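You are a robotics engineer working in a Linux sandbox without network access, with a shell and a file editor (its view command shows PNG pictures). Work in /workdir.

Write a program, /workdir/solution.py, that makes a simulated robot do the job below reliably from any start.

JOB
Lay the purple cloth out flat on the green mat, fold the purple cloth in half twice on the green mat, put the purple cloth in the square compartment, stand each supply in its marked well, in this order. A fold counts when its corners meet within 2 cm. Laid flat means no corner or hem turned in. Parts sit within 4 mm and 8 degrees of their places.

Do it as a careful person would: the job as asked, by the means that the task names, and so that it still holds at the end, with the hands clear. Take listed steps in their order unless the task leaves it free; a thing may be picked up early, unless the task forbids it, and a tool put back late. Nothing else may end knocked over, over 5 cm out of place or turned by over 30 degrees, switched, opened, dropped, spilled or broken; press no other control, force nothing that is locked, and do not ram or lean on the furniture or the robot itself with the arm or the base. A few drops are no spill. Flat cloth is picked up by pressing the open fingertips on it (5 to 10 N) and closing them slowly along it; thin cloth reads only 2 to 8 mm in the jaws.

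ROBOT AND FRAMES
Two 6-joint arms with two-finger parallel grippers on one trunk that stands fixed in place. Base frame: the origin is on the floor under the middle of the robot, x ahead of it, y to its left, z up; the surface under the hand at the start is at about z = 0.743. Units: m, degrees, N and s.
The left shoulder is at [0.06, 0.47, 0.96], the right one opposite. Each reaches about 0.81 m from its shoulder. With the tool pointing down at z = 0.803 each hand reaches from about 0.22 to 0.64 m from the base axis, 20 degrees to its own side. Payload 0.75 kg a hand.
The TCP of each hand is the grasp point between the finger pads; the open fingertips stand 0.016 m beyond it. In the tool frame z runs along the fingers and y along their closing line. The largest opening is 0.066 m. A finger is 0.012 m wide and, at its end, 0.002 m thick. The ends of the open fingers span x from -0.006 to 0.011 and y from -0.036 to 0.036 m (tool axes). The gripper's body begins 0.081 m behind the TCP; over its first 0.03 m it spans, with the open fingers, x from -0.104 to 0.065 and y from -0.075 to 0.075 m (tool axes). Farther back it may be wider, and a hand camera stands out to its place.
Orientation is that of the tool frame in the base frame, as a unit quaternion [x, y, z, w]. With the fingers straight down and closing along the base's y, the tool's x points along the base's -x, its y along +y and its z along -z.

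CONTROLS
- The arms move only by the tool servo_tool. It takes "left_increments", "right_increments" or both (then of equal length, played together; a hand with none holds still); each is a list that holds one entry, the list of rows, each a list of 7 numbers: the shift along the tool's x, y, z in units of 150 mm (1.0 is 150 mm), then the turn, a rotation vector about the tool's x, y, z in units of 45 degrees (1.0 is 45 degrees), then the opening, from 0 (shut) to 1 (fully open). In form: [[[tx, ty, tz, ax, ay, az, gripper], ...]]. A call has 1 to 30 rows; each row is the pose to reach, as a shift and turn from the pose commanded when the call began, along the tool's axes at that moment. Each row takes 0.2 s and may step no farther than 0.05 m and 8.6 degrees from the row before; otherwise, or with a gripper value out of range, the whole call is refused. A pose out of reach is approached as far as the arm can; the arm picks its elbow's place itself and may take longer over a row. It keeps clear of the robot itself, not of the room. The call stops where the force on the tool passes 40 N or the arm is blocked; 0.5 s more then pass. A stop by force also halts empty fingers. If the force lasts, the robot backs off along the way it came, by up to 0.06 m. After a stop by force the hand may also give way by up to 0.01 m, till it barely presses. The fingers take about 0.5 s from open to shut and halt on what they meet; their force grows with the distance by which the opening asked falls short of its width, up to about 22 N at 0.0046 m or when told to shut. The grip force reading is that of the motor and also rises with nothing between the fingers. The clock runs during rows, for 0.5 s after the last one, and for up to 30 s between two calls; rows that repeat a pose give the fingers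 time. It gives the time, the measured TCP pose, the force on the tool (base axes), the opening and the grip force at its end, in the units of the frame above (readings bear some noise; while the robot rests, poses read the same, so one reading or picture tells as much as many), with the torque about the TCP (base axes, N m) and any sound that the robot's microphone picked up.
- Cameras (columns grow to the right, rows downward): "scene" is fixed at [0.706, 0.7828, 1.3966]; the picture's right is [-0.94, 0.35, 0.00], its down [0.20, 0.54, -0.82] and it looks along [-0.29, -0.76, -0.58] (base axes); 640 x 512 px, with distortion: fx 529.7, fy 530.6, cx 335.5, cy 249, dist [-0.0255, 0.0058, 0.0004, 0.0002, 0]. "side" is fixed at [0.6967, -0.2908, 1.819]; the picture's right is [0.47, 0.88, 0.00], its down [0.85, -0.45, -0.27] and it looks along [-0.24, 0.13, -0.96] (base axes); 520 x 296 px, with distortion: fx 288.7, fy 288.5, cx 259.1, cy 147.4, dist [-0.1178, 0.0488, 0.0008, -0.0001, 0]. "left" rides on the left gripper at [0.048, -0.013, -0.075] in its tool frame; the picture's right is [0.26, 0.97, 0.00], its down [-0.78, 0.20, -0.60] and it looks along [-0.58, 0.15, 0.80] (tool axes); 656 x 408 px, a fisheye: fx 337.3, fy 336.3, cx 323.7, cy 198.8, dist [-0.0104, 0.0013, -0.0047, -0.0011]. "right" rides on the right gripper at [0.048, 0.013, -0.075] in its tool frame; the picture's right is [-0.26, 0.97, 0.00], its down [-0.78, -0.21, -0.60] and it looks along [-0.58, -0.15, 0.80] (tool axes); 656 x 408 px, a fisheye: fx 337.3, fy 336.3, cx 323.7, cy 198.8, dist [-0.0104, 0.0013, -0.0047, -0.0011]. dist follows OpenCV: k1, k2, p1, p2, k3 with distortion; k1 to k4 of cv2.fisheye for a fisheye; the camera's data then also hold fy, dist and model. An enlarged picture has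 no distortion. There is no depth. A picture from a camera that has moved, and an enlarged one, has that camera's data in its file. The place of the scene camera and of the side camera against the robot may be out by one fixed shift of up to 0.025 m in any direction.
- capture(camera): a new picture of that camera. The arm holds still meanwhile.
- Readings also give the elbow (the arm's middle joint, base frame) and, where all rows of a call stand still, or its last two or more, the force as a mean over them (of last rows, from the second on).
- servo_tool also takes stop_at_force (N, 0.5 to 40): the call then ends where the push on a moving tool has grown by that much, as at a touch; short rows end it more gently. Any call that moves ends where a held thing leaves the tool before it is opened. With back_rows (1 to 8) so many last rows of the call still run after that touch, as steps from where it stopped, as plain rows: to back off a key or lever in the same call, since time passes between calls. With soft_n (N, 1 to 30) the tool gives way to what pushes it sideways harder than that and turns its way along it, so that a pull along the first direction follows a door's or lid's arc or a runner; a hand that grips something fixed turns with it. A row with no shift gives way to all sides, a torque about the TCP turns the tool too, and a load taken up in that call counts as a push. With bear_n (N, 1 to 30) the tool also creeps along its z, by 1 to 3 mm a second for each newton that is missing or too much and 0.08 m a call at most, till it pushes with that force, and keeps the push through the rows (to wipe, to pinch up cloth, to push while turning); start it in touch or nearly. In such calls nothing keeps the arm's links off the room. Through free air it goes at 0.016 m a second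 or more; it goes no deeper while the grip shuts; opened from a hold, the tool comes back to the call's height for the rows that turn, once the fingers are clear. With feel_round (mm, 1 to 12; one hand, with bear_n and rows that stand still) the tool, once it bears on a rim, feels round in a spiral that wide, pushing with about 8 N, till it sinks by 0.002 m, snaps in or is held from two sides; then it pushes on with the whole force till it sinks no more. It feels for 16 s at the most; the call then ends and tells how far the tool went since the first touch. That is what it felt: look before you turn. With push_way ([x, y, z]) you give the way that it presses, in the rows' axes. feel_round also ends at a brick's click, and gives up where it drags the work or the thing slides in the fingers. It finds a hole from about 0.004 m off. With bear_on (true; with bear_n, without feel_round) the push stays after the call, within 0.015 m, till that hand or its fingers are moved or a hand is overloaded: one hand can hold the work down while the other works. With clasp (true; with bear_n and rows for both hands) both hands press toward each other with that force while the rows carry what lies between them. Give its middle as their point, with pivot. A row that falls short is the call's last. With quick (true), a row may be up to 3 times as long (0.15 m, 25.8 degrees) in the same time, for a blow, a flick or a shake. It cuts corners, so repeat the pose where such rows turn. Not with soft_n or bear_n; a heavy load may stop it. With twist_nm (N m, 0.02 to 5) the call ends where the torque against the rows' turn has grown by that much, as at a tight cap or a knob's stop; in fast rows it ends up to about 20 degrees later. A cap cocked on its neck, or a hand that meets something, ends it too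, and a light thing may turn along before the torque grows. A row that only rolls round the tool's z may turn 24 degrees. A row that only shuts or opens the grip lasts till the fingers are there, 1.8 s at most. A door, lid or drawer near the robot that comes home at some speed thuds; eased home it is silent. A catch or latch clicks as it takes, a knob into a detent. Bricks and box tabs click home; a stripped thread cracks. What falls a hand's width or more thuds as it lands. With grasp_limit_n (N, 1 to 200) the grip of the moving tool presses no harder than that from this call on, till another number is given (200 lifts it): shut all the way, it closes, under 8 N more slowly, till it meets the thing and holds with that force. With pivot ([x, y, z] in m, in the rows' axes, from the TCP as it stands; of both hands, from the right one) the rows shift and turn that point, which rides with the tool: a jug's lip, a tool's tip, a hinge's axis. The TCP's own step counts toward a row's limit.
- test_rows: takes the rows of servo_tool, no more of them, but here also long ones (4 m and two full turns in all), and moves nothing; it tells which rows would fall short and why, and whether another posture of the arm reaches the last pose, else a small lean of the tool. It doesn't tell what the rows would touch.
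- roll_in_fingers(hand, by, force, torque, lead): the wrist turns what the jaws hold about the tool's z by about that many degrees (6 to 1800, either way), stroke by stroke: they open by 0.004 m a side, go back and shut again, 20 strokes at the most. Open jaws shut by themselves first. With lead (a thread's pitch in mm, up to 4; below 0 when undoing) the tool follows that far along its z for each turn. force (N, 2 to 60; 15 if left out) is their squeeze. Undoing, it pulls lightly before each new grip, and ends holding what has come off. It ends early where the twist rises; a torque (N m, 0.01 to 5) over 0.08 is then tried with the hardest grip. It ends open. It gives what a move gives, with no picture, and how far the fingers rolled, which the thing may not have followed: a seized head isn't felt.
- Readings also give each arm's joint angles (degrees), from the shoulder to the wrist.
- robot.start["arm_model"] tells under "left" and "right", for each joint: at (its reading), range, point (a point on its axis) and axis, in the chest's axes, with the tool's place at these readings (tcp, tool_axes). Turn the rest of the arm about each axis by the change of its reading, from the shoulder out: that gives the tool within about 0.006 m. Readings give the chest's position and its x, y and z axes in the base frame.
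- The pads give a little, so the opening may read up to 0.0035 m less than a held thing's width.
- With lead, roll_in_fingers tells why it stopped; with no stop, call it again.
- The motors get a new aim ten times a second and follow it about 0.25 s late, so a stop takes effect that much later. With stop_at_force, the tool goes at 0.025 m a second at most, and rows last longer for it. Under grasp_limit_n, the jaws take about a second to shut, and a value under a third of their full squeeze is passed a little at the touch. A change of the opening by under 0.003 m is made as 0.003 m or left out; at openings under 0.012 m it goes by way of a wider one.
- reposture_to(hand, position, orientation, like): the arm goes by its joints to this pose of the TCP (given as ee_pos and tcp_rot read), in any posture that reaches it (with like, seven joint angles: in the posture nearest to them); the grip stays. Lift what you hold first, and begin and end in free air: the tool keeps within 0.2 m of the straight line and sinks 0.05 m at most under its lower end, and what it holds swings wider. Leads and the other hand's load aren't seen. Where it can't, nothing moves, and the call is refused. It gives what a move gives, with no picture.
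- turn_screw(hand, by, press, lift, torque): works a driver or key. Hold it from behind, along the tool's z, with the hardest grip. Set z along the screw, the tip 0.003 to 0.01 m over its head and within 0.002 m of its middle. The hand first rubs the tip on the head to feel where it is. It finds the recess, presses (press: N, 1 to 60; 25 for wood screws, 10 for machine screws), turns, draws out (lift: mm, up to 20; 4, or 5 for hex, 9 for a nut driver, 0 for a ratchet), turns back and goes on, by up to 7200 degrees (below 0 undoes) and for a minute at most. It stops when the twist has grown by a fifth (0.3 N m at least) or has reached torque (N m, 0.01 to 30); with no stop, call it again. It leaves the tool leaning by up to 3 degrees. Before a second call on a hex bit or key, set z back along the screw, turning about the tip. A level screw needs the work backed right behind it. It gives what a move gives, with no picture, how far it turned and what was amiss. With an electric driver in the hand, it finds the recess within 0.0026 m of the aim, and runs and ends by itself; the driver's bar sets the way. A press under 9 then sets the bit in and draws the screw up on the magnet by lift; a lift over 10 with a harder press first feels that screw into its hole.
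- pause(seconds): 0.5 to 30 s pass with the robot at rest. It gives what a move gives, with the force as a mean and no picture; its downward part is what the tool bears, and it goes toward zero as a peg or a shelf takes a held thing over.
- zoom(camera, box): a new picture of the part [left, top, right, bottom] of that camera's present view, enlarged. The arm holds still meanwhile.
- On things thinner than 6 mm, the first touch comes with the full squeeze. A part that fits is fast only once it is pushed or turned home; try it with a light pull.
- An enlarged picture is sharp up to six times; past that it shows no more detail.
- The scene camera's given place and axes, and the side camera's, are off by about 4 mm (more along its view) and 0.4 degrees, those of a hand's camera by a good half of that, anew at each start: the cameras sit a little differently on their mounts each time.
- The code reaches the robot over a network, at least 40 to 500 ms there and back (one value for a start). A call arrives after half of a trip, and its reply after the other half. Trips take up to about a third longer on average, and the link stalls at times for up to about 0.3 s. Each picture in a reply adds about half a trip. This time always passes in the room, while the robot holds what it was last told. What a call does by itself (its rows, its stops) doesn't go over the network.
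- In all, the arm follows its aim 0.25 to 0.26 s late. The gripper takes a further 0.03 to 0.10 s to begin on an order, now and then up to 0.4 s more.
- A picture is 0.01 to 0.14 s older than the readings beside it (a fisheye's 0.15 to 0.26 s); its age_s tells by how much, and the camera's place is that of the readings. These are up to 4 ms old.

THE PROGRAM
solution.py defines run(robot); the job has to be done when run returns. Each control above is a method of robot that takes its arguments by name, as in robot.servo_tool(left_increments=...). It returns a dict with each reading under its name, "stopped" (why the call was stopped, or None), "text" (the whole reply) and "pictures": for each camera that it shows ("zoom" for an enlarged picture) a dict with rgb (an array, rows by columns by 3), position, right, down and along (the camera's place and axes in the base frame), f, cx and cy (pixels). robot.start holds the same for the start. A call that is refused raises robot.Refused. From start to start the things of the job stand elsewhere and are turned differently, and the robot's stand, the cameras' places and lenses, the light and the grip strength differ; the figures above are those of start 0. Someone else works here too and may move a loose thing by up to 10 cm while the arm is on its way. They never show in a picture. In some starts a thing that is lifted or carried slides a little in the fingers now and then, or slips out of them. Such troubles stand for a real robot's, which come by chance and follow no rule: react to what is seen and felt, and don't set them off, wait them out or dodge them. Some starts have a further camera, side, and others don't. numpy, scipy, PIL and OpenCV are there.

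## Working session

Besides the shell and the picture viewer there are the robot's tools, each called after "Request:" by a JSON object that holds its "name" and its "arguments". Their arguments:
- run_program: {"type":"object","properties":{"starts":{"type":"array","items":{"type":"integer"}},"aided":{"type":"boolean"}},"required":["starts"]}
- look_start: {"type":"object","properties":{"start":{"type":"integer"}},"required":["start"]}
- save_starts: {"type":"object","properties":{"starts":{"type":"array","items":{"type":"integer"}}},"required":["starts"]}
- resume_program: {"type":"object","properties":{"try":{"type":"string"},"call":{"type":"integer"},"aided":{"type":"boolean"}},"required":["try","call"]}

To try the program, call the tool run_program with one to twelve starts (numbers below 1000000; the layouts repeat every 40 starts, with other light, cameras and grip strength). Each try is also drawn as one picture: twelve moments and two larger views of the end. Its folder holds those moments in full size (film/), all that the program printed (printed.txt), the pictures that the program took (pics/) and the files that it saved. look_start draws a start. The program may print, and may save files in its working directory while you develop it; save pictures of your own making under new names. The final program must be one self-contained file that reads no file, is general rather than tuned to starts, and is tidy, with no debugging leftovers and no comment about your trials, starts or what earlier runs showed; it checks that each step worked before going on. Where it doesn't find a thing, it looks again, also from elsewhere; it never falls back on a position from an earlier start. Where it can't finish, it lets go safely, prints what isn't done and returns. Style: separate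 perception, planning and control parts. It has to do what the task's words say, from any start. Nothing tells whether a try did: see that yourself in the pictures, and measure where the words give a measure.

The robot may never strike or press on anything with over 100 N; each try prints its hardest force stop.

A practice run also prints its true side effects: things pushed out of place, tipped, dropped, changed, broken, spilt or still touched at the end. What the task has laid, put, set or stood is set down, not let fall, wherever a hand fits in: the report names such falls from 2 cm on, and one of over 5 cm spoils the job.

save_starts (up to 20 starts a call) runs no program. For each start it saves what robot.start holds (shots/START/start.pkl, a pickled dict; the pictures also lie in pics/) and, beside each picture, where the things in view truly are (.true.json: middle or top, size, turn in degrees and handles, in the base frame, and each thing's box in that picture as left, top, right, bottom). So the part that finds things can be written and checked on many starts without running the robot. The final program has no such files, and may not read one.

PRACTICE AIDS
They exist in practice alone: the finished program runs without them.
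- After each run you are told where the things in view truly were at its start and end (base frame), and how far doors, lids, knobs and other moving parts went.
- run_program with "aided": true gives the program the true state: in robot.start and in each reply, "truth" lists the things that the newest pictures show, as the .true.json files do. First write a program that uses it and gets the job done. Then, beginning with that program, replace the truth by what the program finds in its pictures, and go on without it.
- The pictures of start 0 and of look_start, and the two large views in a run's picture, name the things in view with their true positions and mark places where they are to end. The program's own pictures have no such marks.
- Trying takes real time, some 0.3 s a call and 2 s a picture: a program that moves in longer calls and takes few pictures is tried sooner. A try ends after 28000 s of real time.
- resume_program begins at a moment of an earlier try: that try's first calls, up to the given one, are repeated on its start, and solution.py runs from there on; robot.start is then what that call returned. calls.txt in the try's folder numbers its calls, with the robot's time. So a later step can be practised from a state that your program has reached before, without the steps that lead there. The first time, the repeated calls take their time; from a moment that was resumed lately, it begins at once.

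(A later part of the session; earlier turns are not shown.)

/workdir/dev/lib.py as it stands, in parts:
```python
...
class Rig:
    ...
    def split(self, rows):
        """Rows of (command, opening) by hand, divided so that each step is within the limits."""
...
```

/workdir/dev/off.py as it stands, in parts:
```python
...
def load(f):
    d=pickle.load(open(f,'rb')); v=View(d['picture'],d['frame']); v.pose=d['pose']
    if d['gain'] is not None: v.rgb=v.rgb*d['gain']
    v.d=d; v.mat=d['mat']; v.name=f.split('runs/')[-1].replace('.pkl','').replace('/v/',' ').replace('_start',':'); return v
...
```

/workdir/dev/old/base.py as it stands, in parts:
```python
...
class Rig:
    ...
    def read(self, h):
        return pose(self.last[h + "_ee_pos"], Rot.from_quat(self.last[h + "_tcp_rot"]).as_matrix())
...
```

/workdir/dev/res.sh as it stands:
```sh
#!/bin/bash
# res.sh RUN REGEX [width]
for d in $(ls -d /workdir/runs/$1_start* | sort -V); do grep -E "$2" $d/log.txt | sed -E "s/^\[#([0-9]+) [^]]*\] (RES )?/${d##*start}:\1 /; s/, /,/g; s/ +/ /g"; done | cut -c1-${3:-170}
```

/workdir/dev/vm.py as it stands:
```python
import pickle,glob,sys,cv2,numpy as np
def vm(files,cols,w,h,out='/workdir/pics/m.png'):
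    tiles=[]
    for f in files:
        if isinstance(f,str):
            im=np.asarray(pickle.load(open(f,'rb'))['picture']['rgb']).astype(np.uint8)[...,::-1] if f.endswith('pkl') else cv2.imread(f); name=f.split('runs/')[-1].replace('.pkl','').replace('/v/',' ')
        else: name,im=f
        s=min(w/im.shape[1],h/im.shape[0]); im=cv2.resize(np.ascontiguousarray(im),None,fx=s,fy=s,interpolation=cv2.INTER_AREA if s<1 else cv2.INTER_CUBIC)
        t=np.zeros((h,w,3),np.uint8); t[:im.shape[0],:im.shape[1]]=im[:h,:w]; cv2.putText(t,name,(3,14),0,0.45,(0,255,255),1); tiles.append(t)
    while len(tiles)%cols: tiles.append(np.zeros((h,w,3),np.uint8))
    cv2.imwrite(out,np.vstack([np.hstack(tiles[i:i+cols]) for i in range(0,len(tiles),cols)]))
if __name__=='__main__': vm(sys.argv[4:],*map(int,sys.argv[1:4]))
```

```bash
cd /workdir/dev; cat > /tmp/x.py <<'E'
import pickle,numpy as np
for s,ns in ((406,[132,133,134,135,136,156,157,158,159,160,161]),(413,[283,285,286,287,300,301,302,314,315,329,330])):
    for n,name,kw,r in pickle.load(open(f'/workdir/runs/055_start{s}/log.pkl','rb')):
        if n in ns and 'left_force' in r:
            print(s,n,name[:5],*[ (h[0],np.round(r[h+'_ee_pos'],3).tolist(),np.round(r[h+'_force']).astype(int).tolist(),r[h+'_opening'],np.round(r[h+'_joint angles']).astype(int).tolist()) for h in (('left',) if s==406 else ('right',))])
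E
python3 - < /tmp/x.py; cat src/60_rig.py | sed -n 1,269p | grep -n "" | sed -n '60,269p' | cut -d: -f2-
```

```text
406 132 servo ('l', [0.589, 0.122, 0.76], [2, 3, 5], 0.0087, [29, 66, 0, 40, 17, 62, -45])
406 133 servo ('l', [0.591, 0.125, 0.76], [13, -2, 5], 0.0023, [28, 65, 0, 41, 17, 61, -45])
406 134 servo ('l', [0.587, 0.131, 0.766], [-6, 4, -1], 0.002, [29, 61, 0, 48, 13, 57, -44])
406 135 servo ('l', [0.59, 0.131, 0.791], [-10, 7, -3], 0.0017, [33, 63, 0, 37, -2, 68, -33])
406 136 servo ('l', [0.592, 0.127, 0.793], [-10, 6, -1], 0.0217, [33, 64, 0, 36, -2, 68, -33])
406 156 servo ('l', [0.577, 0.132, 0.762], [-2, 2, 6], 0.0017, [36, 70, 0, 30, -10, 75, 44])
406 157 servo ('l', [0.573, 0.129, 0.789], [12, -8, -5], 0.0017, [36, 64, 0, 36, -9, 73, 44])
406 158 servo ('l', [0.555, 0.145, 0.776], [-2, 3, -1], 0.002, [36, 63, 0, 40, -8, 76, 46])
406 159 servo ('l', [0.558, 0.15, 0.795], [6, -4, -3], 0.0017, [34, 63, 0, 36, -3, 80, 41])
406 160 servo ('l', [0.548, 0.155, 0.788], [-6, 3, -2], 0.0017, [33, 63, 0, 38, -2, 81, 41])
406 161 servo ('l', [0.544, 0.158, 0.798], [-5, 3, -3], 0.002, [33, 63, 0, 36, -2, 86, 41])
413 283 servo ('r', [0.349, -0.13, 0.762], [-4, -5, 15], 0.0066, [49, 38, 0, 93, 1, 52, -69])
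413 285 servo ('r', [0.356, -0.126, 0.8], [4, 5, -2], 0.0017, [49, 34, 0, 92, 1, 56, -69])
413 286 servo ('r', [0.346, -0.158, 1.059], [7, 0, -11], 0.0017, [48, 19, 0, 64, -2, 105, -38])
413 287 servo ('r', [0.47, -0.132, 0.801], [-4, -4, 2], 0.0017, [39, 48, 0, 66, 2, 68, -48])
413 300 servo ('r', [0.483, -0.089, 0.822], [-1, -2, -3], 0.003, [42, 56, 0, 45, 1, 81, 4])
413 301 servo ('r', [0.516, -0.078, 0.982], [-1, -3, -6], 0.0026, [41, 38, 0, 50, -1, 71, -4])
413 302 servo ('r', [0.514, -0.078, 0.977], [1, -2, -4], 0.0026, [41, 38, 0, 51, -1, 71, -4])
413 314 servo ('r', [0.524, -0.088, 0.819], [-1, -2, -4], 0.0046, [39, 62, 0, 34, 1, 81, 4])
413 315 servo ('r', [0.517, -0.088, 0.857], [-6, -5, -1], 0.0046, [40, 52, 0, 47, 1, 74, -6])
413 329 servo ('r', [0.53, -0.103, 0.801], [0, -5, -9], 0.0066, [38, 64, 0, 34, 0, 82, 4])
413 330 servo ('r', [0.513, -0.113, 0.782], [-6, -4, 0], 0.0063, [38, 63, 0, 39, 1, 82, -8])
        return self.frame[:3, :3] @ self.state.get(hand + "_mean force", self.state[hand + "_force"])

    # ---- motion

    def pause(self, seconds=0.5):
        self.state = self.robot.pause(seconds=seconds)

    def commands_for(self, hand, path, rest):
        """Base-frame commands that lead the joints by their friction and droop along a fingertip path."""
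        arm, before, commands = self.arms[hand], self.reading(hand), []
        for tips in path:
            aim = arm.reading_for(tips)
            jacobian, lever = arm.jacobian(aim), length((aim[:3, 3] - arm.shoulder)[:2])
            friction = JOINT_FRICTION + FRICTION_PER_METRE * lever
            droop = self.droop[hand] + DROOP_PER_METRE * lever
            travel = np.linalg.lstsq(jacobian, twist_between(before, aim), rcond=0.01)[0]
            commands.append(nudge(jacobian @ (friction * np.tanh(2 * travel / friction) + droop), aim[:3, 3]) @ aim)
            before = aim
        if rest:
            commands += [commands[-1], nudge(jacobian @ droop, before[:3, 3]) @ before]
        return [np.linalg.inv(self.frame) @ c for c in commands]

    def split(self, rows):
        """Rows of (command, opening) by hand, divided so that each step is within the limits."""
        steps, before = [], self.command
        for row in rows:
            moves = {h: twist_between(before[h], command) for h, (command, _) in row.items()}
            parts = int(max(max(length(m[:3]) / ROW_SHIFT, length(m[3:]) / ROW_TURN) for m in moves.values())) + 1
            steps += [{h: (nudge(moves[h] * part / parts, before[h][:3, 3]) @ before[h], row[h][1]) for h in row}
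                      for part in range(1, parts + 1)]
            before = {h: row[h][0] for h in row}
        return steps

    def send(self, commands, opening, **options):
        """Play base-frame commands with an opening or one a row, for all or by hand. Slips do not end them."""
        if not isinstance(opening, dict):
            opening = {} if opening is None else dict.fromkeys(commands, opening)
        widths = {h: np.atleast_1d(opening.get(h, self.opening[h])) for h in commands}
        rows = [{h: (command, widths[h][min(k, len(widths[h]) - 1)]) for h, command in zip(commands, row)}
                for k, row in enumerate(zip(*commands.values()))]
        rows, stalls = self.split(rows), 0
        while rows:
            increments, count = {}, len(rows)
            for h in commands:
                origin, listed = np.linalg.inv(self.command[h]), []
                for row in rows[:CALL_ROWS]:
                    self.command[h], self.opening[h] = row[h]
                    step = origin @ self.command[h]
                    listed.append([*(step[:3, 3] / 0.15), *(np.degrees(turn_vector(step[:3, :3])) / 45),
                                   np.clip(self.opening[h] / FULL_OPENING, 0, 1)])
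                increments[h + "_increments"] = [np.array(listed).tolist()]
            self.state = self.robot.servo_tool(**increments, **options)
            rows = self.split(rows[self.rows_played(commands):])
            stalls += len(rows) >= count
            if stalls > 2:
                raise Setback("an arm cannot go on")

    def rows_played(self, hands):
        """How many rows of the last call are done with; raises Setback if the arms met an obstacle."""
        text = self.state["text"]
        ended = re.search(r"(?:stopped in|as far as the arm can:) row (\d+)", text)
        if not ended and not self.state["stopped"]:
            return CALL_ROWS
        self.command.update({h: self.base_reading(h) for h in hands})
        self.adrift.update(hands)
        if self.state["stopped"]:
            if not ended or "held thing left" not in text:
                raise Setback("an arm met an obstacle")
            return max(int(ended.group(1)) - 1, 1)
        if max(map(float, re.findall(r"short by ([\d.]+) m", text)), default=0.0) > LARGEST_SHORTFALL:
            raise Setback("a place is out of reach")
        return int(ended.group(1))

    def reposture(self, hand, tips):
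        """Go by the joints to a pose in free air; after that the commanded pose is known exactly."""
        command = self.commands_for(hand, [tips], True)[-1]
        try:
            self.state = self.robot.reposture_to(hand=hand, position=command[:3, 3].tolist(), like=USUAL_POSTURE,
                                                 orientation=Rotation.from_matrix(command[:3, :3]).as_quat().tolist())
        except self.robot.Refused:
            return
        self.command[hand] = self.base_reading(hand) if self.state["stopped"] else command
        self.adrift.discard(hand)

    def follow(self, paths, opening=None, rest=False, **options):
        """Play fingertip paths of equal length, one pose a row. With `rest` the arms end without drift."""
        self.send({h: self.commands_for(h, path, rest) for h, path in paths.items()}, opening, **options)

    def route(self, stops, pace=0.045):
        """Paths through each hand's list of poses, the hands passing their n-th poses together."""
        paths = {h: [self.tips(h)] for h in stops}
        for leg in zip(*stops.values()):
            moves = [twist_between(paths[h][-1], t) for h, t in zip(stops, leg)]
            count = int(max(max(length(m[:3]) / pace, length(m[3:]) / (0.92 * ROW_TURN)) for m in moves)) + 1
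            for h, t in zip(stops, leg):
                paths[h] += self.arms[h].straight_way(paths[h][-1], t, count)
        return {h: path[1:] for h, path in paths.items()}

    def go(self, stops, opening=None, pace=0.045, rest=False, **options):
        """Move through free air; coming to rest also teaches how far the joints droop."""
        self.follow(self.route(stops, pace), opening, rest, **options)
        if rest and not self.state["stopped"] and "out of reach" not in self.state["text"]:
            for h, poses in stops.items():
                self.droop[h] += 0.7 * np.clip(self.joint_error(h, poses[-1]), -0.04, 0.04)

    def joint_error(self, hand, tips):
        aim = self.arms[hand].reading_for(tips)
        return np.linalg.lstsq(self.arms[hand].jacobian(aim), twist_between(self.reading(hand), aim), rcond=0.01)[0]

    def settle(self, goals, tolerance, tries=3):
        """Correct the hands' poses until their fingertips are within the tolerance."""
        for _ in range(tries):
            if all(length(self.place(h) - t[:3, 3]) < tolerance for h, t in goals.items()):
                break
            self.go({h: [t] for h, t in goals.items()}, rest=True)

    def work(self, twists, opening=None, **options):
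        """Play twists about the fingertips from the present commands, one a row, as for pressing or gripping."""
        back = np.linalg.inv(self.frame)
        self.send({h: [back @ nudge(twist, self.place(h)) @ self.frame @ self.command[h] for twist in rows]
                   for h, rows in twists.items()}, opening, **options)

    def push(self, shifts, opening=None, **options):
        """Play a shift, or one a row, from the present commands."""
        self.work({h: np.pad(np.atleast_2d(rows), ((0, 0), (0, 3))) for h, rows in shifts.items()}, opening, **options)

    def grip(self, hands, opening, **options):
        self.push({h: np.zeros((np.size(opening), 3)) for h in hands}, opening, **options)

    def lead(self, hand, tips):
        """The twist about the fingertips by which the command now lies beyond the one that rests at this pose."""
        resting = self.frame @ self.commands_for(hand, [tips], True)[-1]
        return twist_between(tips, self.frame @ self.command[hand] @ np.linalg.inv(resting) @ tips)

    def give(self, hand, force):
        """The twist of the command that makes the soft joints press down so much harder at the fingertips."""
        jacobian = self.arms[hand].jacobian(self.reading(hand))
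        return jacobian @ (-jacobian[2] * force / JOINT_STIFFNESS)

    # ---- pictures

    def develop(self, camera, picture):
        view = View(picture, self.frame)
        fix = self.camera_fix[camera] if camera in self.fixed else self.arms[camera].correction(self.reading(camera))
        view.pose = fix @ view.nominal
        if self.gain.get(camera) is None:
            self.gain[camera] = colour_gain(view)
        if self.gain[camera] is not None:
            view.rgb = view.rgb * self.gain[camera]
        return view

    def first_view(self, camera):
        return self.develop(camera, self.robot.start["pictures"][camera])

    def look(self, camera):
        return self.develop(camera, self.robot.capture(camera=camera)["pictures"][camera])

    def look_at(self, camera, points):
        """A fixed camera's picture, enlarged to the part that holds the points."""
        whole = self.first_view(camera)
        pixels = whole.project(points)
        low = np.clip(pixels.min(0), 0, whole.size - 40)
        high = np.clip(pixels.max(0), low + 40, whole.size)
        box = [int(v) for v in (*low, *high)]
        return self.develop(camera, self.robot.zoom(camera=camera, box=box)["pictures"]["zoom"])


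def holding(rig, hands):
    return all(rig.opening[h] == 0.0 and rig.gap(h) > EMPTY_GAP for h in hands)


def parking_pose(rig, hand):
    arm = rig.arms[hand]
    return pose(at_height(arm.shoulder + 0.30 * heading(8 * SIDE[hand]), MAT_Z + 0.26), tool_axes())


def park(rig, hands=HANDS):
    """Raise the hands and swing them out of the fixed cameras' view of the mat."""
    stops = {}
    for h in hands:
        raised = at_height(rig.place(h), max(rig.place(h)[2], MAT_Z + 0.13))
        yaw, lean = yaw_and_lean(rig.tips(h)[:3, :3])
        stops[h] = [rig.arms[h].reaching(raised, yaw, length(lean)), parking_pose(rig, h)]
    if stops:
        with contextlib.suppress(Setback):
            rig.go(stops)
    for h in rig.adrift.intersection(hands):
        rig.reposture(h, parking_pose(rig, h))


def recover(rig, mat, why):
    """After a setback: set down on the mat whatever the hands still hold, let go and park them."""
    print(f"Setback: {why}.")
    setback(why)  #D
    full = [h for h in HANDS if holding(rig, [h])]
    for h in set(HANDS).difference(full):
        park(rig, [h])
    if full:
        stops = {}
        for h in full:
            here, yaw = rig.place(h), yaw_and_lean(rig.tips(h)[:3, :3])[0]
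            there = mat + [-0.05, 0.1 * SIDE[h], 0.03]
            if (np.abs(here - mat)[:2] < MAT_HALF - 0.03).all():
                there[:2] = here[:2]
            high = max(here[2], MAT_Z + 0.09)
            stops[h] = [rig.arms[h].reaching(p, yaw) for p in (at_height(here, high), at_height(there, high), there)]
        holds = [reachable(rig.arms, dict(zip(full, poses))) for poses in zip(*stops.values())]
        rig.go({h: [hold[h] for hold in holds] for h in full}, pace=0.03)
        rig.grip(full, max(rig.gap(h) for h in full) + 0.02)
        park(rig, full)
```

```bash
cd /workdir/dev; ls ../runs/055_start406/film | tail -3; python3 vm.py 3 520 420 ../runs/055_start406/d_124_hem.png ../runs/055_start406/d_141_hem.png $(ls ../runs/055_start406/film/* | tail -1) ../runs/055_start413/d_276_hem.png ../runs/055_start413/d_293_trail.png ../runs/055_start413/d_322_trail.png
```

```text
09_197s.png
10_236s.png
11_261s.png
```

View /workdir/pics/m.png

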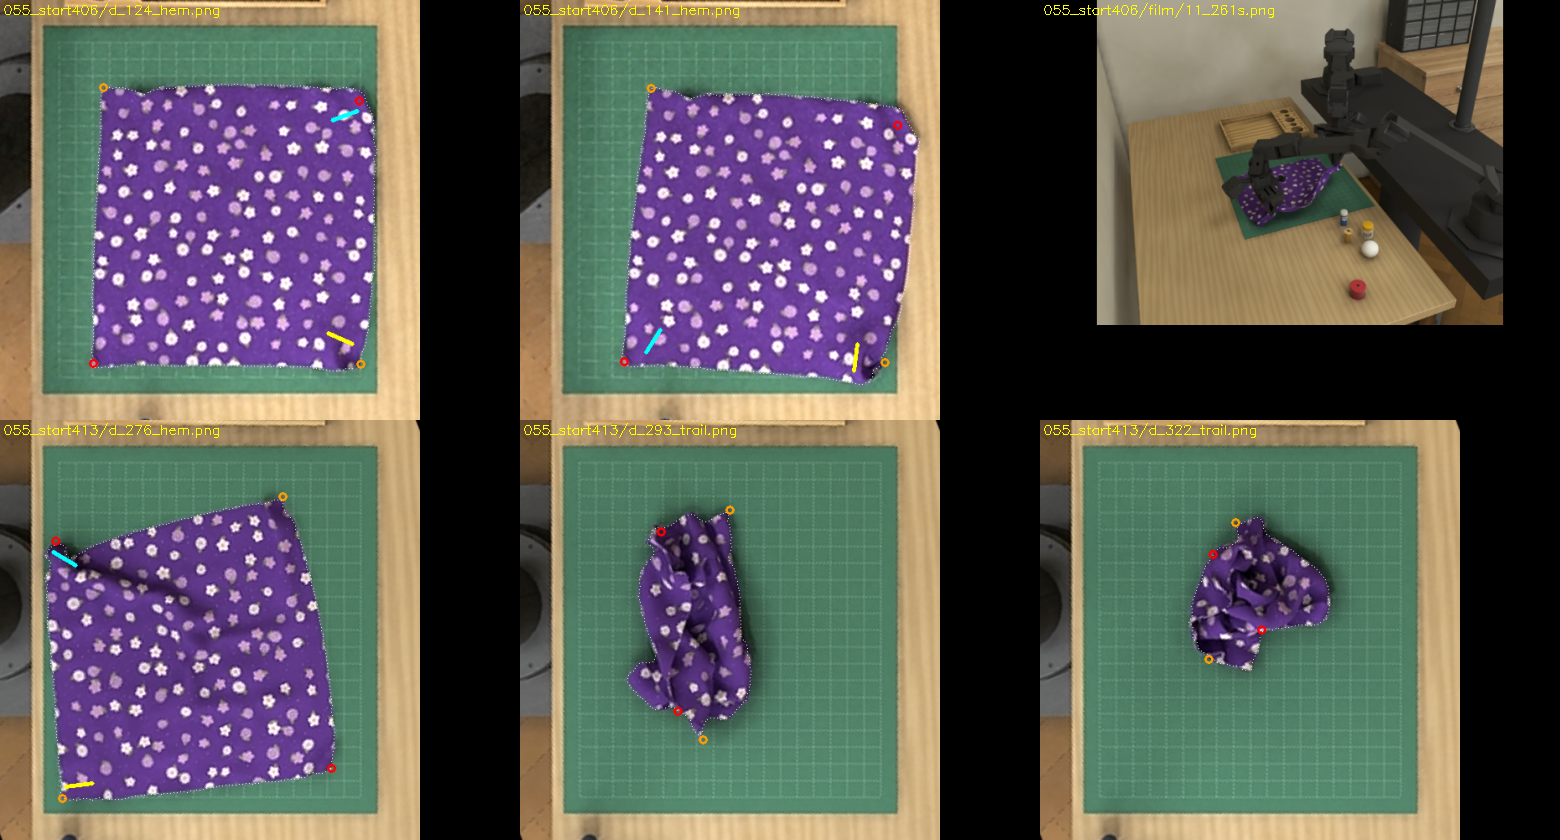

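```bash
cd /workdir/dev; cat > /tmp/x.py <<'E'
import pickle,numpy as np,glob,re
from scipy.spatial.transform import Rotation as R
for d in sorted(glob.glob('/workdir/runs/05[25]_*')):
    L=open(d+'/log.txt').read().split('\n'); E={n:(name,kw,r) for n,name,kw,r in pickle.load(open(d+'/log.pkl','rb'))}
    for i,l in enumerate(L):
        if ' hang2' in l:
            n=int(l[2:].split()[0]); up=eval(l.split('up ')[1]); ex=(-up[1]+(up[0]+up[3])/2,-up[2]+(up[0]+up[3])/2)
            tl=[x for x in L[:i] if 'RES tilts' in x][-1].split('tilts ')[1]
            st=[k for k in range(n-22,n) if E[k][0]=='servo_tool' and 'left_increments' in E[k][1]]
            def rows(k): return np.array(E[k][1]['left_increments'][0])
            s2=[k for k in st if len(rows(k))==11 and abs(rows(k)[-1,6]*66-10)<.1][0]; s1=[k for k in st if len(rows(k))==5 and abs(rows(k)[:,:3]).max()<1e-6][0]
            out=[]
            for k in (s1-1,s1,s1+1,s2-1,s2):
                r=E[k][2]; M=R.from_quat(r['left_tcp_rot']).as_matrix(); F=np.array(r.get('left_mean force',r['left_force'])); T=np.array(r['left_ft_torque'])+np.cross(-M[:,2]*0.018,F)
                out.append("%5.2f/%2.0f"%(T[0],F[2]))
            lv=[x.split('level ')[1] for x in L[:i] if '  force' in x][-2:]
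            print(d[-3:],"B%3.0f C%3.0f"%ex,*out,"y",round(M[1,1],1),tl,lv)
E
python3 - < /tmp/x.py; grep -l "met an obstacle" ../runs/0[345]*/log.txt | while read f; do echo -n "$(echo $f | cut -c9-20):$(grep -c 'SETBACK an arm met' $f):$(grep 'SETBACK an arm met' $f | head -1 | grep -o "'[a-z_]*', '[a-z_]*', '[a-z_]*'" | head -1 | tr -d "' ") "; done; sed -n '/^def facing_hold/,/^def [a-z_]*(/p;/^def strip_centre/,/^def [a-z_]*(/p;/^def crease_ends/,/^def [a-z_]*(/p' src/50*
```

```text
360 B 23 C 22 -0.12/15  0.17/14  0.07/ 4 -0.15/10 -0.13/10 y 1.0 [28, 2] [441, -91, 743] ['[-0.1, 0.1]', '[-0.0, -0.0]']
361 B 16 C -4 -0.17/10  0.13/13 -0.14/ 2 -0.16/ 7 -0.12/ 7 y 1.0 [24, 4] [412, -67, 743] ['[-0.0, 0.1]', '[-0.2, -0.0]']
364 B 22 C 11  0.04/16  0.17/15  0.23/ 7  0.24/12  0.13/11 y 1.0 [24, 4] [406, -49, 743] ['[0.1, -0.0]', '[0.2, 0.1]']
365 B 32 C  4 -0.02/11  0.14/11  0.03/ 2 -0.13/ 9 -0.18/10 y 1.0 [22, 6] [391, -70, 743] ['[-0.1, -0.1]', '[-0.1, 0.2]']
366 B  0 C 21 -0.14/14  0.11/14 -0.04/ 4 -0.16/ 8 -0.27/ 8 y 1.0 [24, 4] [391, -27, 743] ['[-0.0, 0.0]', '[-0.2, -0.2]']
367 B  4 C  4 -0.02/15 -0.01/16 -0.05/ 4 -0.11/10 -0.17/10 y 1.0 [26, 4] [395, -57, 743] ['[0.2, -0.1]', '[0.1, 0.0]']
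369 B -6 C  2  0.06/14  0.27/14 -0.22/ 2 -0.20/ 6 -0.19/ 6 y 1.0 [24, 6] [404, -94, 743] ['[-0.2, 0.1]', '[-0.1, -0.0]']
370 B 32 C  6  0.21/10  0.06/12  0.02/ 3 -0.18/ 9  0.12/ 9 y 1.0 [24, 4] [397, -66, 743] ['[-0.0, 0.1]', '[0.1, 0.1]']
373 B  0 C 18 -0.26/11 -0.00/12 -0.19/ 4 -0.29/ 8  0.04/ 8 y 1.0 [30, 2] [447, -85, 743] ['[-0.1, 0.1]', '[-0.1, 0.2]']
374 B 32 C  2 -0.05/14  0.11/13  0.13/ 5 -0.25/ 7  0.08/ 9 y 1.0 [24, 4] [417, -84, 743] ['[-0.2, 0.2]', '[-0.0, 0.0]']
379 B  8 C 10  0.03/12 -0.09/12 -0.13/ 3 -0.20/ 7 -0.15/ 7 y 1.0 [24, 4] [406, -100, 743] ['[-0.0, 0.0]', '[-0.1, 0.0]']
401 B 17 C -1 -0.35/15  0.03/14 -0.16/ 4 -0.48/14  0.04/14 y 1.0 [24, 4] [416, -48, 743] ['[-0.1, -0.0]', '[-0.1, 0.1]']
403 B 24 C  4 -0.02/16  0.09/14  0.14/ 4 -0.07/15  0.22/15 y 1.0 [24, 4] [392, -83, 743] ['[-0.1, -0.1]', '[0.0, -0.1]']
405 B  6 C 10  0.18/14  0.03/13  0.22/ 2 -0.02/15 -0.18/14 y 1.0 [24, 4] [376, -61, 743] ['[-0.1, 0.0]', '[-0.1, 0.0]']
408 B 18 C  0  0.11/16  0.09/15 -0.25/ 2  0.73/18 -0.18/15 y 1.0 [26, 0] [426, -76, 743] ['[-0.2, 0.0]', '[-0.2, -0.1]']
410 B 22 C  4 -0.29/12  0.02/13 -0.27/ 3 -0.12/15 -0.10/15 y 1.0 [24, 4] [391, -62, 743] ['[0.0, 0.2]', '[-0.1, -0.1]']
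410 B -1 C 21 -0.28/12  0.24/13 -0.14/ 2  0.42/18 -0.09/16 y 1.0 [24, 4] [389, -62, 743] ['[0.1, -0.0]', '[-0.2, 0.1]']
411 B 28 C  0 -0.19/15 -0.22/15 -0.06/ 5 -0.16/14  0.11/13 y 1.0 [22, 8] [404, -67, 743] ['[-0.1, 0.1]', '[-0.1, -0.0]']
411 B 50 C 46 -0.08/14 -0.20/14 -0.09/ 6 -0.25/15  0.11/15 y 1.0 [22, 8] [404, -66, 743] ['[-0.0, 0.1]', '[0.1, 0.2]']
413 B 18 C  2 -0.46/17 -0.15/15 -0.21/ 7 -0.41/15 -0.19/14 y 1.0 [28, 0] [422, -92, 743] ['[0.1, 0.1]', '[-0.0, -0.0]']
416 B -1 C 23 -0.02/14 -0.03/12  0.09/ 3  0.31/14 -0.12/16 y 1.0 [24, 4] [400, -71, 743] ['[-0.1, 0.1]', '[-0.1, -0.0]']
417 B 26 C 24  0.22/16  0.11/14 -0.13/ 5  0.05/14 -0.03/15 y 1.0 [24, 4] [393, -37, 743] ['[0.1, 0.0]', '[0.1, -0.1]']
417 B -2 C 11  0.37/13  0.38/14  0.28/ 4  0.12/14 -0.11/16 y 1.0 [24, 6] [391, -34, 743] ['[-0.2, 0.1]', '[0.1, -0.2]']
419 B 20 C -2 -0.30/14  0.09/13 -0.00/ 3 -0.19/15  0.14/14 y 1.0 [24, 4] [384, -38, 743] ['[0.0, -0.2]', '[-0.1, -0.1]']
419 B  0 C -6 -0.13/14 -0.03/12 -0.30/ 2 -0.31/16  0.07/14 y 1.0 [24, 4] [382, -39, 743] ['[-0.2, 0.0]', '[0.0, 0.0]']
032_start41/:0: 032_start42/:0: 032_start44/:0: 032_start45/:0: 032_start46/:0: 032_start50/:0: 032_start51/:0: 032_start52/:0: 032_start56/:0: 033_start52/:1:spatula,travel,go 033_start82/:1:spatula,travel,go 034_start130:1:lay_flat,pick_up,nip_edge 036_start210:5:lay_flat,pick_up,nip_edge 038_start250:1:unfold,pick_up,nip_edge 038_start252:1:unfold,pick_up,nip_edge 039_start286:1:unfold,pick_up,nip_edge 045_start327:1:unfold,pick_up,nip_edge 045_start338:1:stow_cloth,even_up,draw_top_layer 052_start367:1:unfold,pick_up,nip_edge 055_start405:1:stow_supply,stand_in_well,enter_well 055_start406:4:unfold,pick_up,travel 055_start413:7:unfold,spread,travel def crease_ends(shape, layers):
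    """The ends of the next crease, for the left and the right hand."""
    corners = np.roll(shape.quadrangle(), 1 - layers, 0)
    return (corners[:2] + corners[:1:-1]) / 2


def facing_hold(arms, left, right, insets):
def facing_hold(arms, left, right, insets):
    """The hold inside the ends of a line on the mat, with the jaws closing across it, as upright as can be."""
    line = at_height(unit(left - right), 0.0)
    for tilts in sorted(itertools.product(range(0, 43, 2), range(-10, 43, 2)), key=lambda pair: pair[0] ** 2 + 3 * pair[1] ** 2):
        hold = {h: pose(at_height(end, MAT_Z) - SIDE[h] * line * inset, tool_axes(bearing(-line), SIDE[h] * tilt))
                for h, end, inset, tilt in zip(HANDS, (left, right), insets, tilts)}
        if room_between(arms, hold) > HAND_ROOM + 0.005 and all(arms[h].manages(hold[h]) for h in HANDS):
            return hold
    raise Setback("the cloth is out of reach")


def strip_centre(arms, mat):
def strip_centre(arms, mat):
    """The place for the once folded cloth where the hands best reach the middles of its near and far edges."""
    def margin(centre):
        near, far = (pose(centre + [x, 0.0, 0.0], tool_axes(0.0, tilt)) for x, tilt in ((-0.074, 24.0), (0.069, 2.0)))
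        return min(arms["left"].slack(arms["left"].wrist(near)), arms["right"].slack(arms["right"].wrist(far)),
                   arms["left"].room_from_platform(near) - PLATFORM_ROOM)

    return max((mat + [x, y, 0.0] for x in np.arange(-0.10, 0.05, 0.01) for y in np.arange(-0.04, 0.041, 0.01)), key=margin)


def rolled(arms, hold, degrees):
```

```bash
cd /workdir/dev; ls ../runs | cut -c1-3 | uniq -c | tail -16 | tr '\n' ' '; ls old; for r in 048 049 050 051 053; do echo "== $r"; ./res.sh $r "RES +(variant|released \[|shut2?|hang2|evened|rucked|trial)" 130 2>/dev/null | sed 's/ z \[[^]]*\]//' | head -60; done; echo == 052;  ./res.sh 052 "RES +(released \[)" 130 2>/dev/null
```

```text
      1 040       1 041       1 042       1 043       1 044      12 045       1 046       1 047       1 048       1 049       1 050       1 051      12 052       1 053       1 054      12 055 a1.py
a10.py
a11.py
a12.py
a2.py
a3.py
a4.py
a5.py
a6.py
a7.py
a8.py
a9.py
base.py
cal.pkl
common.py
common2.py
common3.py
common4.py
e1.py
e10.py
e11.py
e12.py
e13.py
e14.py
e15.py
e16.py
e17.py
e18.py
e19.py
e2.py
e20.py
e21.py
e22.py
e23.py
e24.py
e25.py
e26.py
e27.py
e29.py
e3.py
e30.py
e4.py
e5.py
e6.py
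e7.py
e8.py
e9.py
e_cal.py
seq.py
src_0730
src_ctx3
src_run029
src_run034
src_run035
src_run036
src_run038
src_run039
src_run042
src_run044
src_run047
src_run051
src_run052
src_run055
t1.py
t2.py
t3.py
t4.py
t5.py
== 048
257:35 shut [8.9,1.7] along [-156,-165,138,139] lat [77,75,92,92] up [-4,-4,-4,-2]
== 049
== 050
== 051
257:16 rucked [57.8,58.1] along [-159,-164,164,167] lat [87,87,83,82] up [0,-2,-2,1]
257:28 shut [4.0,5.0] along [-138,-145,139,140] lat [83,83,85,85] up [0,-2,-2,1]
== 053
== 052
360:209 released [[1,-4,4,1],[5,-11,20,1]]
361:116 released [[-1,2,4,1],[0,5,9,1]]
364:164 released [[-1,8,9,1],[1,1,9,1]]
365:116 released [[0,10,5,1],[-3,3,6,1]]
366:195 released [[2,-3,3,1],[6,-14,23,2]]
367:141 released [[2,5,11,1],[-3,1,3,1]]
369:118 released [[18,-4,3,1],[-4,-8,9,10]]
370:213 released [[-3,2,8,1],[1,1,6,5]]
373:150 released [[-1,-5,4,1],[2,-6,15,3]]
374:176 released [[13,13,19,1],[2,4,4,1]]
379:172 released [[-1,-5,3,1],[5,-10,20,1]]
```

```bash
cd /workdir/dev; ./res.sh 055 "RES +(shut1|hang1)" 130 2>/dev/null | sed 's/ z \[[^]]*\]//; s/ lat \[[^]]*\]//' | awk '/shut1/{printf "%s %s %s  ", $1,$3,$5} /hang1/{print $7}'; cat > /tmp/x.py <<'E'
import pickle,numpy as np,glob,re
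for d in sorted(glob.glob('/workdir/runs/05[25]_*')):
    L=open(d+'/log.txt').read().split('\n'); E=pickle.load(open(d+'/log.pkl','rb'))
    T={n:[t for t in r['truth'] if t['name']=='purple cloth'] for n,_,_,r in E if 'truth' in r}
    for i,l in enumerate(L):
        if ' hang2' in l:
            up=eval(l.split('up ')[1]); ex=(-up[1]+(up[0]+up[3])/2,-up[2]+(up[0]+up[3])/2)
            n=int([x for x in L[:i] if 'CHECKPOINT flat' in x][-1][2:].split()[0]); cs=np.array(T[max(k for k in T if k<=n and T[k])][0]['own_corners']); dd=cs-cs.mean(0)
            o=[int((dd[:,0]*a+dd[:,1]*b).argmax()) for a,b in((-1,-1),(1,-1),(1,1),(-1,1))]
            print(d[-3:],"B%3.0f C%3.0f"%ex,o,[x for x in L[:i] if 'RES released' in x][-1].split('released')[1], 'shear %.0f'%(1000*(np.linalg.norm(cs[o[0]]-cs[o[2]])-np.linalg.norm(cs[o[1]]-cs[o[3]]))))
E
python3 - < /tmp/x.py; for r in 039 042 044 047 051; do echo $r $(grep -h "^PINCH_OPENING\|^PINCH_FORCE" old/src_run$r/*); done; ./res.sh 045 "RES +(variant|released \[|pinch 2|hanging|evened)" 130 2>/dev/null | head -50
```

```text
400:214 [2.6,2.3] [-151,149,146,-149]  [-156,-151,-146,-146]
400:434 [2.7,2.7] [-150,151,152,-149]  [-147,-148,-156,-154]
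401:171 [2.5,2.5] [-151,148,147,-151]  [-152,-150,-151,-154]
401:351 [2.5,2.9] [-128,135,121,-142]  [-127,-136,-136,-138]
403:142 [2.5,2.8] [-139,152,149,-151]  [-143,-151,-151,-156]
405:149 [2.7,2.5] [-152,150,150,-150]  [-154,-153,-154,-151]
408:92 [2.9,2.6] [-151,152,149,-152]  [-146,-145,-159,-160]
410:133 [2.4,3.9] [-150,149,148,-153]  [-149,-152,-154,-156]
410:364 [2.1,2.1] [-150,146,151,-148]  [-148,-147,-154,-154]
411:118 [2.5,2.5] [-149,149,149,-152]  [-147,-156,-149,-152]
411:267 [2.5,2.5] [-154,149,149,-126]  [-154,-151,-152,-134]
411:475 [2.2,2.2] [-150,145,150,-151]  [-150,-147,-154,-155]
413:91 [2.3,2.6] [-155,150,151,-150]  [-148,-147,-160,-156]
416:185 [2.8,2.2] [-152,151,150,-152]  [-154,-155,-153,-154]
416:468 [2.8,2.4] [-151,145,145,-148]  [-155,-150,-145,-151]
417:117 [2.5,2.5] [-153,150,149,-151]  [-156,-155,-154,-152]
417:309 [2.7,2.5] [-151,148,122,-131]  [-151,-149,-136,-137]
419:125 [2.6,2.6] [-151,154,148,-155]  [-157,-159,-151,-150]
419:281 [2.6,3.0] [-151,152,148,-153]  [-155,-155,-152,-156]
360 B 23 C 22 [0, 1, 2, 3]  [[1, -4, 4, 1], [5, -11, 20, 1]] shear 13
361 B 16 C -4 [1, 2, 3, 0]  [[-1, 2, 4, 1], [0, 5, 9, 1]] shear -7
364 B 22 C 11 [3, 0, 1, 2]  [[-1, 8, 9, 1], [1, 1, 9, 1]] shear -6
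365 B 32 C  4 [1, 0, 3, 2]  [[0, 10, 5, 1], [-3, 3, 6, 1]] shear -11
366 B  0 C 21 [0, 1, 2, 3]  [[2, -3, 3, 1], [6, -14, 23, 2]] shear 20
367 B  4 C  4 [3, 0, 1, 2]  [[2, 5, 11, 1], [-3, 1, 3, 1]] shear -7
369 B -6 C  2 [1, 0, 3, 2]  [[18, -4, 3, 1], [-4, -8, 9, 10]] shear -3
370 B 32 C  6 [1, 0, 3, 2]  [[-3, 2, 8, 1], [1, 1, 6, 5]] shear -0
373 B  0 C 18 [0, 1, 2, 3]  [[-1, -5, 4, 1], [2, -6, 15, 3]] shear 9
374 B 32 C  2 [1, 0, 3, 2]  [[13, 13, 19, 1], [2, 4, 4, 1]] shear -23
379 B  8 C 10 [0, 3, 2, 1]  [[-1, -5, 3, 1], [5, -10, 20, 1]] shear 17
401 B 17 C -1 [1, 0, 3, 2]  [[0, 6, 7, 1], [-4, 11, 12, 10]] shear -8
403 B 24 C  4 [1, 0, 3, 2]  [[13, 16, 18, 4], [0, 2, 2, 1]] shear -20
405 B  6 C 10 [0, 3, 2, 1]  [[-3, -5, 9, 8], [2, -7, 17, 1]] shear 12
408 B 18 C  0 [1, 0, 3, 2]  [[-3, 6, 3, 1], [1, 3, 5, 1]] shear -4
410 B 22 C  4 [3, 0, 1, 2]  [[1, 12, 16, 1], [-1, 4, 4, 4]] shear -3
410 B -1 C 21 [2, 3, 0, 1]  [[4, -4, 3, 1], [0, -5, 4, 1]] shear 10
411 B 28 C  0 [3, 0, 1, 2]  [[3, 9, 17, 1], [-1, 3, 8, 7]] shear -7
411 B 50 C 46 [3, 2, 1, 0]  [[-5, 11, 7, 1], [19, 8, 1, 1]] shear -1
413 B 18 C  2 [3, 0, 1, 2]  [[-2, 6, 3, 1], [0, 4, 12, 1]] shear -7
416 B -1 C 23 [0, 3, 2, 1]  [[1, -3, 6, 4], [-2, -6, 8, 1]] shear 5
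417 B 26 C 24 [3, 0, 1, 2]  [[-2, 6, 8, 6], [0, 1, 15, 1]] shear -4
417 B -2 C 11 [2, 3, 0, 1]  [[2, -6, 20, 7], [5, -6, 11, 5]] shear 8
419 B 20 C -2 [3, 0, 1, 2]  [[-2, 3, 8, 1], [-6, 1, 8, 1]] shear -4
419 B  0 C -6 [3, 0, 1, 2]  [[-3, -2, 5, 1], [-9, 4, 9, 9]] shear -4
039 PINCH_OPENING = {1: 0.048, 2: 0.058} PINCH_FORCE = {1: 8.0, 2: 13.0}
042 PINCH_OPENING = 0.046 PINCH_FORCE = {1: 8.0, 2: 15.0}
044 PINCH_OPENING = 0.046 PINCH_FORCE = {1: 8.0, 2: 15.0}
047 PINCH_OPENING = 0.046 PINCH_FORCE = {1: 8.0, 2: 13.0}
051 PINCH_OPENING = 0.046 PINCH_FORCE = {1: 8.0, 2: 15.0}
321:0 variant [9,50]
322:0 variant [12,35]
322:107 hanging [2.8,8.8] [[-23,-165,-135],[10,-169,-154],[-8,159,-150],[-11,162,-155]]
322:116 released [[18,1,17,1],[-4,-1,5,4]]
322:127 pinch 2 13.0 [2.4,3.2] [[-152,56],[-159,70],[145,76],[144,79]]
322:129 hanging [2.4,2.4] [[-27,60,-149],[-31,18,-171],[51,-12,-166],[21,54,-160]]
322:136 evened 177 [[-10,-73,17],[62,87,0],[-52,53,1],[-1,-67,5]]
324:0 variant [9,35]
325:0 variant [12,50]
325:109 hanging [2.4,2.4] [[-12,-158,-150],[-4,-165,-154],[13,167,-152],[-5,173,-150]]
325:116 released [[1,10,11,2],[0,2,3,1]]
325:127 pinch 2 13.0 [4.3,3.2] [[-136,82],[-156,79],[146,86],[149,86]]
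325:129 hanging [4.3,3.2] [[-27,81,-134],[-23,77,-158],[0,73,-159],[8,80,-150]]
325:138 evened 20 [[3,7,13],[-7,3,2],[-1,-1,1],[5,-9,1]]
327:0 variant [9,50]
327:160 hanging [2.7,2.7] [[-5,-161,-156],[13,-169,-153],[-5,162,-152],[-22,169,-148]]
327:169 released [[-1,8,8,1],[0,8,13,11]]
327:182 pinch 2 13.0 [4.4,3.2] [[-152,78],[-163,71],[149,77],[149,81]]
327:184 hanging [2.1,3.2] [[-12,72,-151],[-10,38,-176],[50,-6,-168],[33,66,-155]]
327:191 evened 107 [[9,48,7],[-48,-35,2],[31,-57,1],[8,44,1]]
329:0 variant [15,50]
329:136 hanging [8.4,2.1] [[5,-164,-140],[11,-161,-167],[3,168,-153],[-3,166,-141]]
329:143 released [[26,-2,4,5],[7,-2,4,12]]
329:270 hanging [2.7,2.7] [[-10,-171,-151],[7,-164,-153],[-2,169,-156],[-13,161,-154]]
331:0 variant [12,50]
331:130 hanging [2.4,2.6] [[2,-167,-157],[23,-166,-154],[-8,162,-146],[-10,168,-150]]
331:139 released [[-1,3,2,1],[1,1,5,4]]
331:149 pinch 2 13.0 [2.4,3.3] [[-148,76],[-159,72],[148,83],[149,81]]
331:151 hanging [2.4,3.3] [[-10,91,-137],[2,78,-163],[14,65,-158],[22,86,-144]]
331:160 evened 29 [[10,10,4],[-12,-5,2],[-9,-11,1],[11,6,1]]
331:171 evened 33 [[-4,11,-17],[-4,-4,-39],[4,-13,-38],[4,6,-25]]
332:0 variant [15,35]
332:231 hanging [2.3,2.7] [[-18,-170,-136],[-19,-165,-166],[-16,165,-169],[-17,167,-140]]
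332:240 released [[29,-1,7,1],[27,-3,7,1]]
334:0 variant [12,35]
334:182 hanging [2.4,8.0] [[0,-175,-137],[20,-160,-143],[11,169,-155],[10,155,-153]]
334:191 released [[12,-8,5,1],[-3,-12,2,2]]
336:0 variant [9,35]
336:231 hanging [2.5,2.5] [[-18,-162,-153],[7,-169,-153],[18,158,-148],[-17,170,-148]]
336:240 released [[0,6,3,1],[2,5,11,4]]
336:249 pinch 2 13.0 [5.1,4.6] [[-148,80],[-155,79],[145,81],[149,80]]
336:251 hanging [4.3,3.6] [[-16,93,-123],[-6,86,-153],[-5,76,-149],[28,88,-144]]
337:0 variant [12,50]
337:192 hanging [2.6,2.6] [[-26,-160,-136],[-7,-154,-172],[23,157,-137],[-17,171,-150]]
337:201 released [[31,-6,16,1],[-1,-6,8,1]]
337:211 pinch 2 13.0 [2.9,2.4] [[-143,45],[-134,84],[148,84],[139,87]]
337:213 hanging [2.9,1.9] [[-34,71,-139],[0,106,-140],[-2,82,-142],[35,94,-129]]
337:220 evened 37 [[-5,-20,20],[-1,15,10],[-5,-4,12],[10,9,3]]
338:0 variant [15,35]
338:129 hanging [2.4,2.4] [[-39,-164,-128],[-6,-161,-171],[-8,173,-148],[-28,161,-153]]
```

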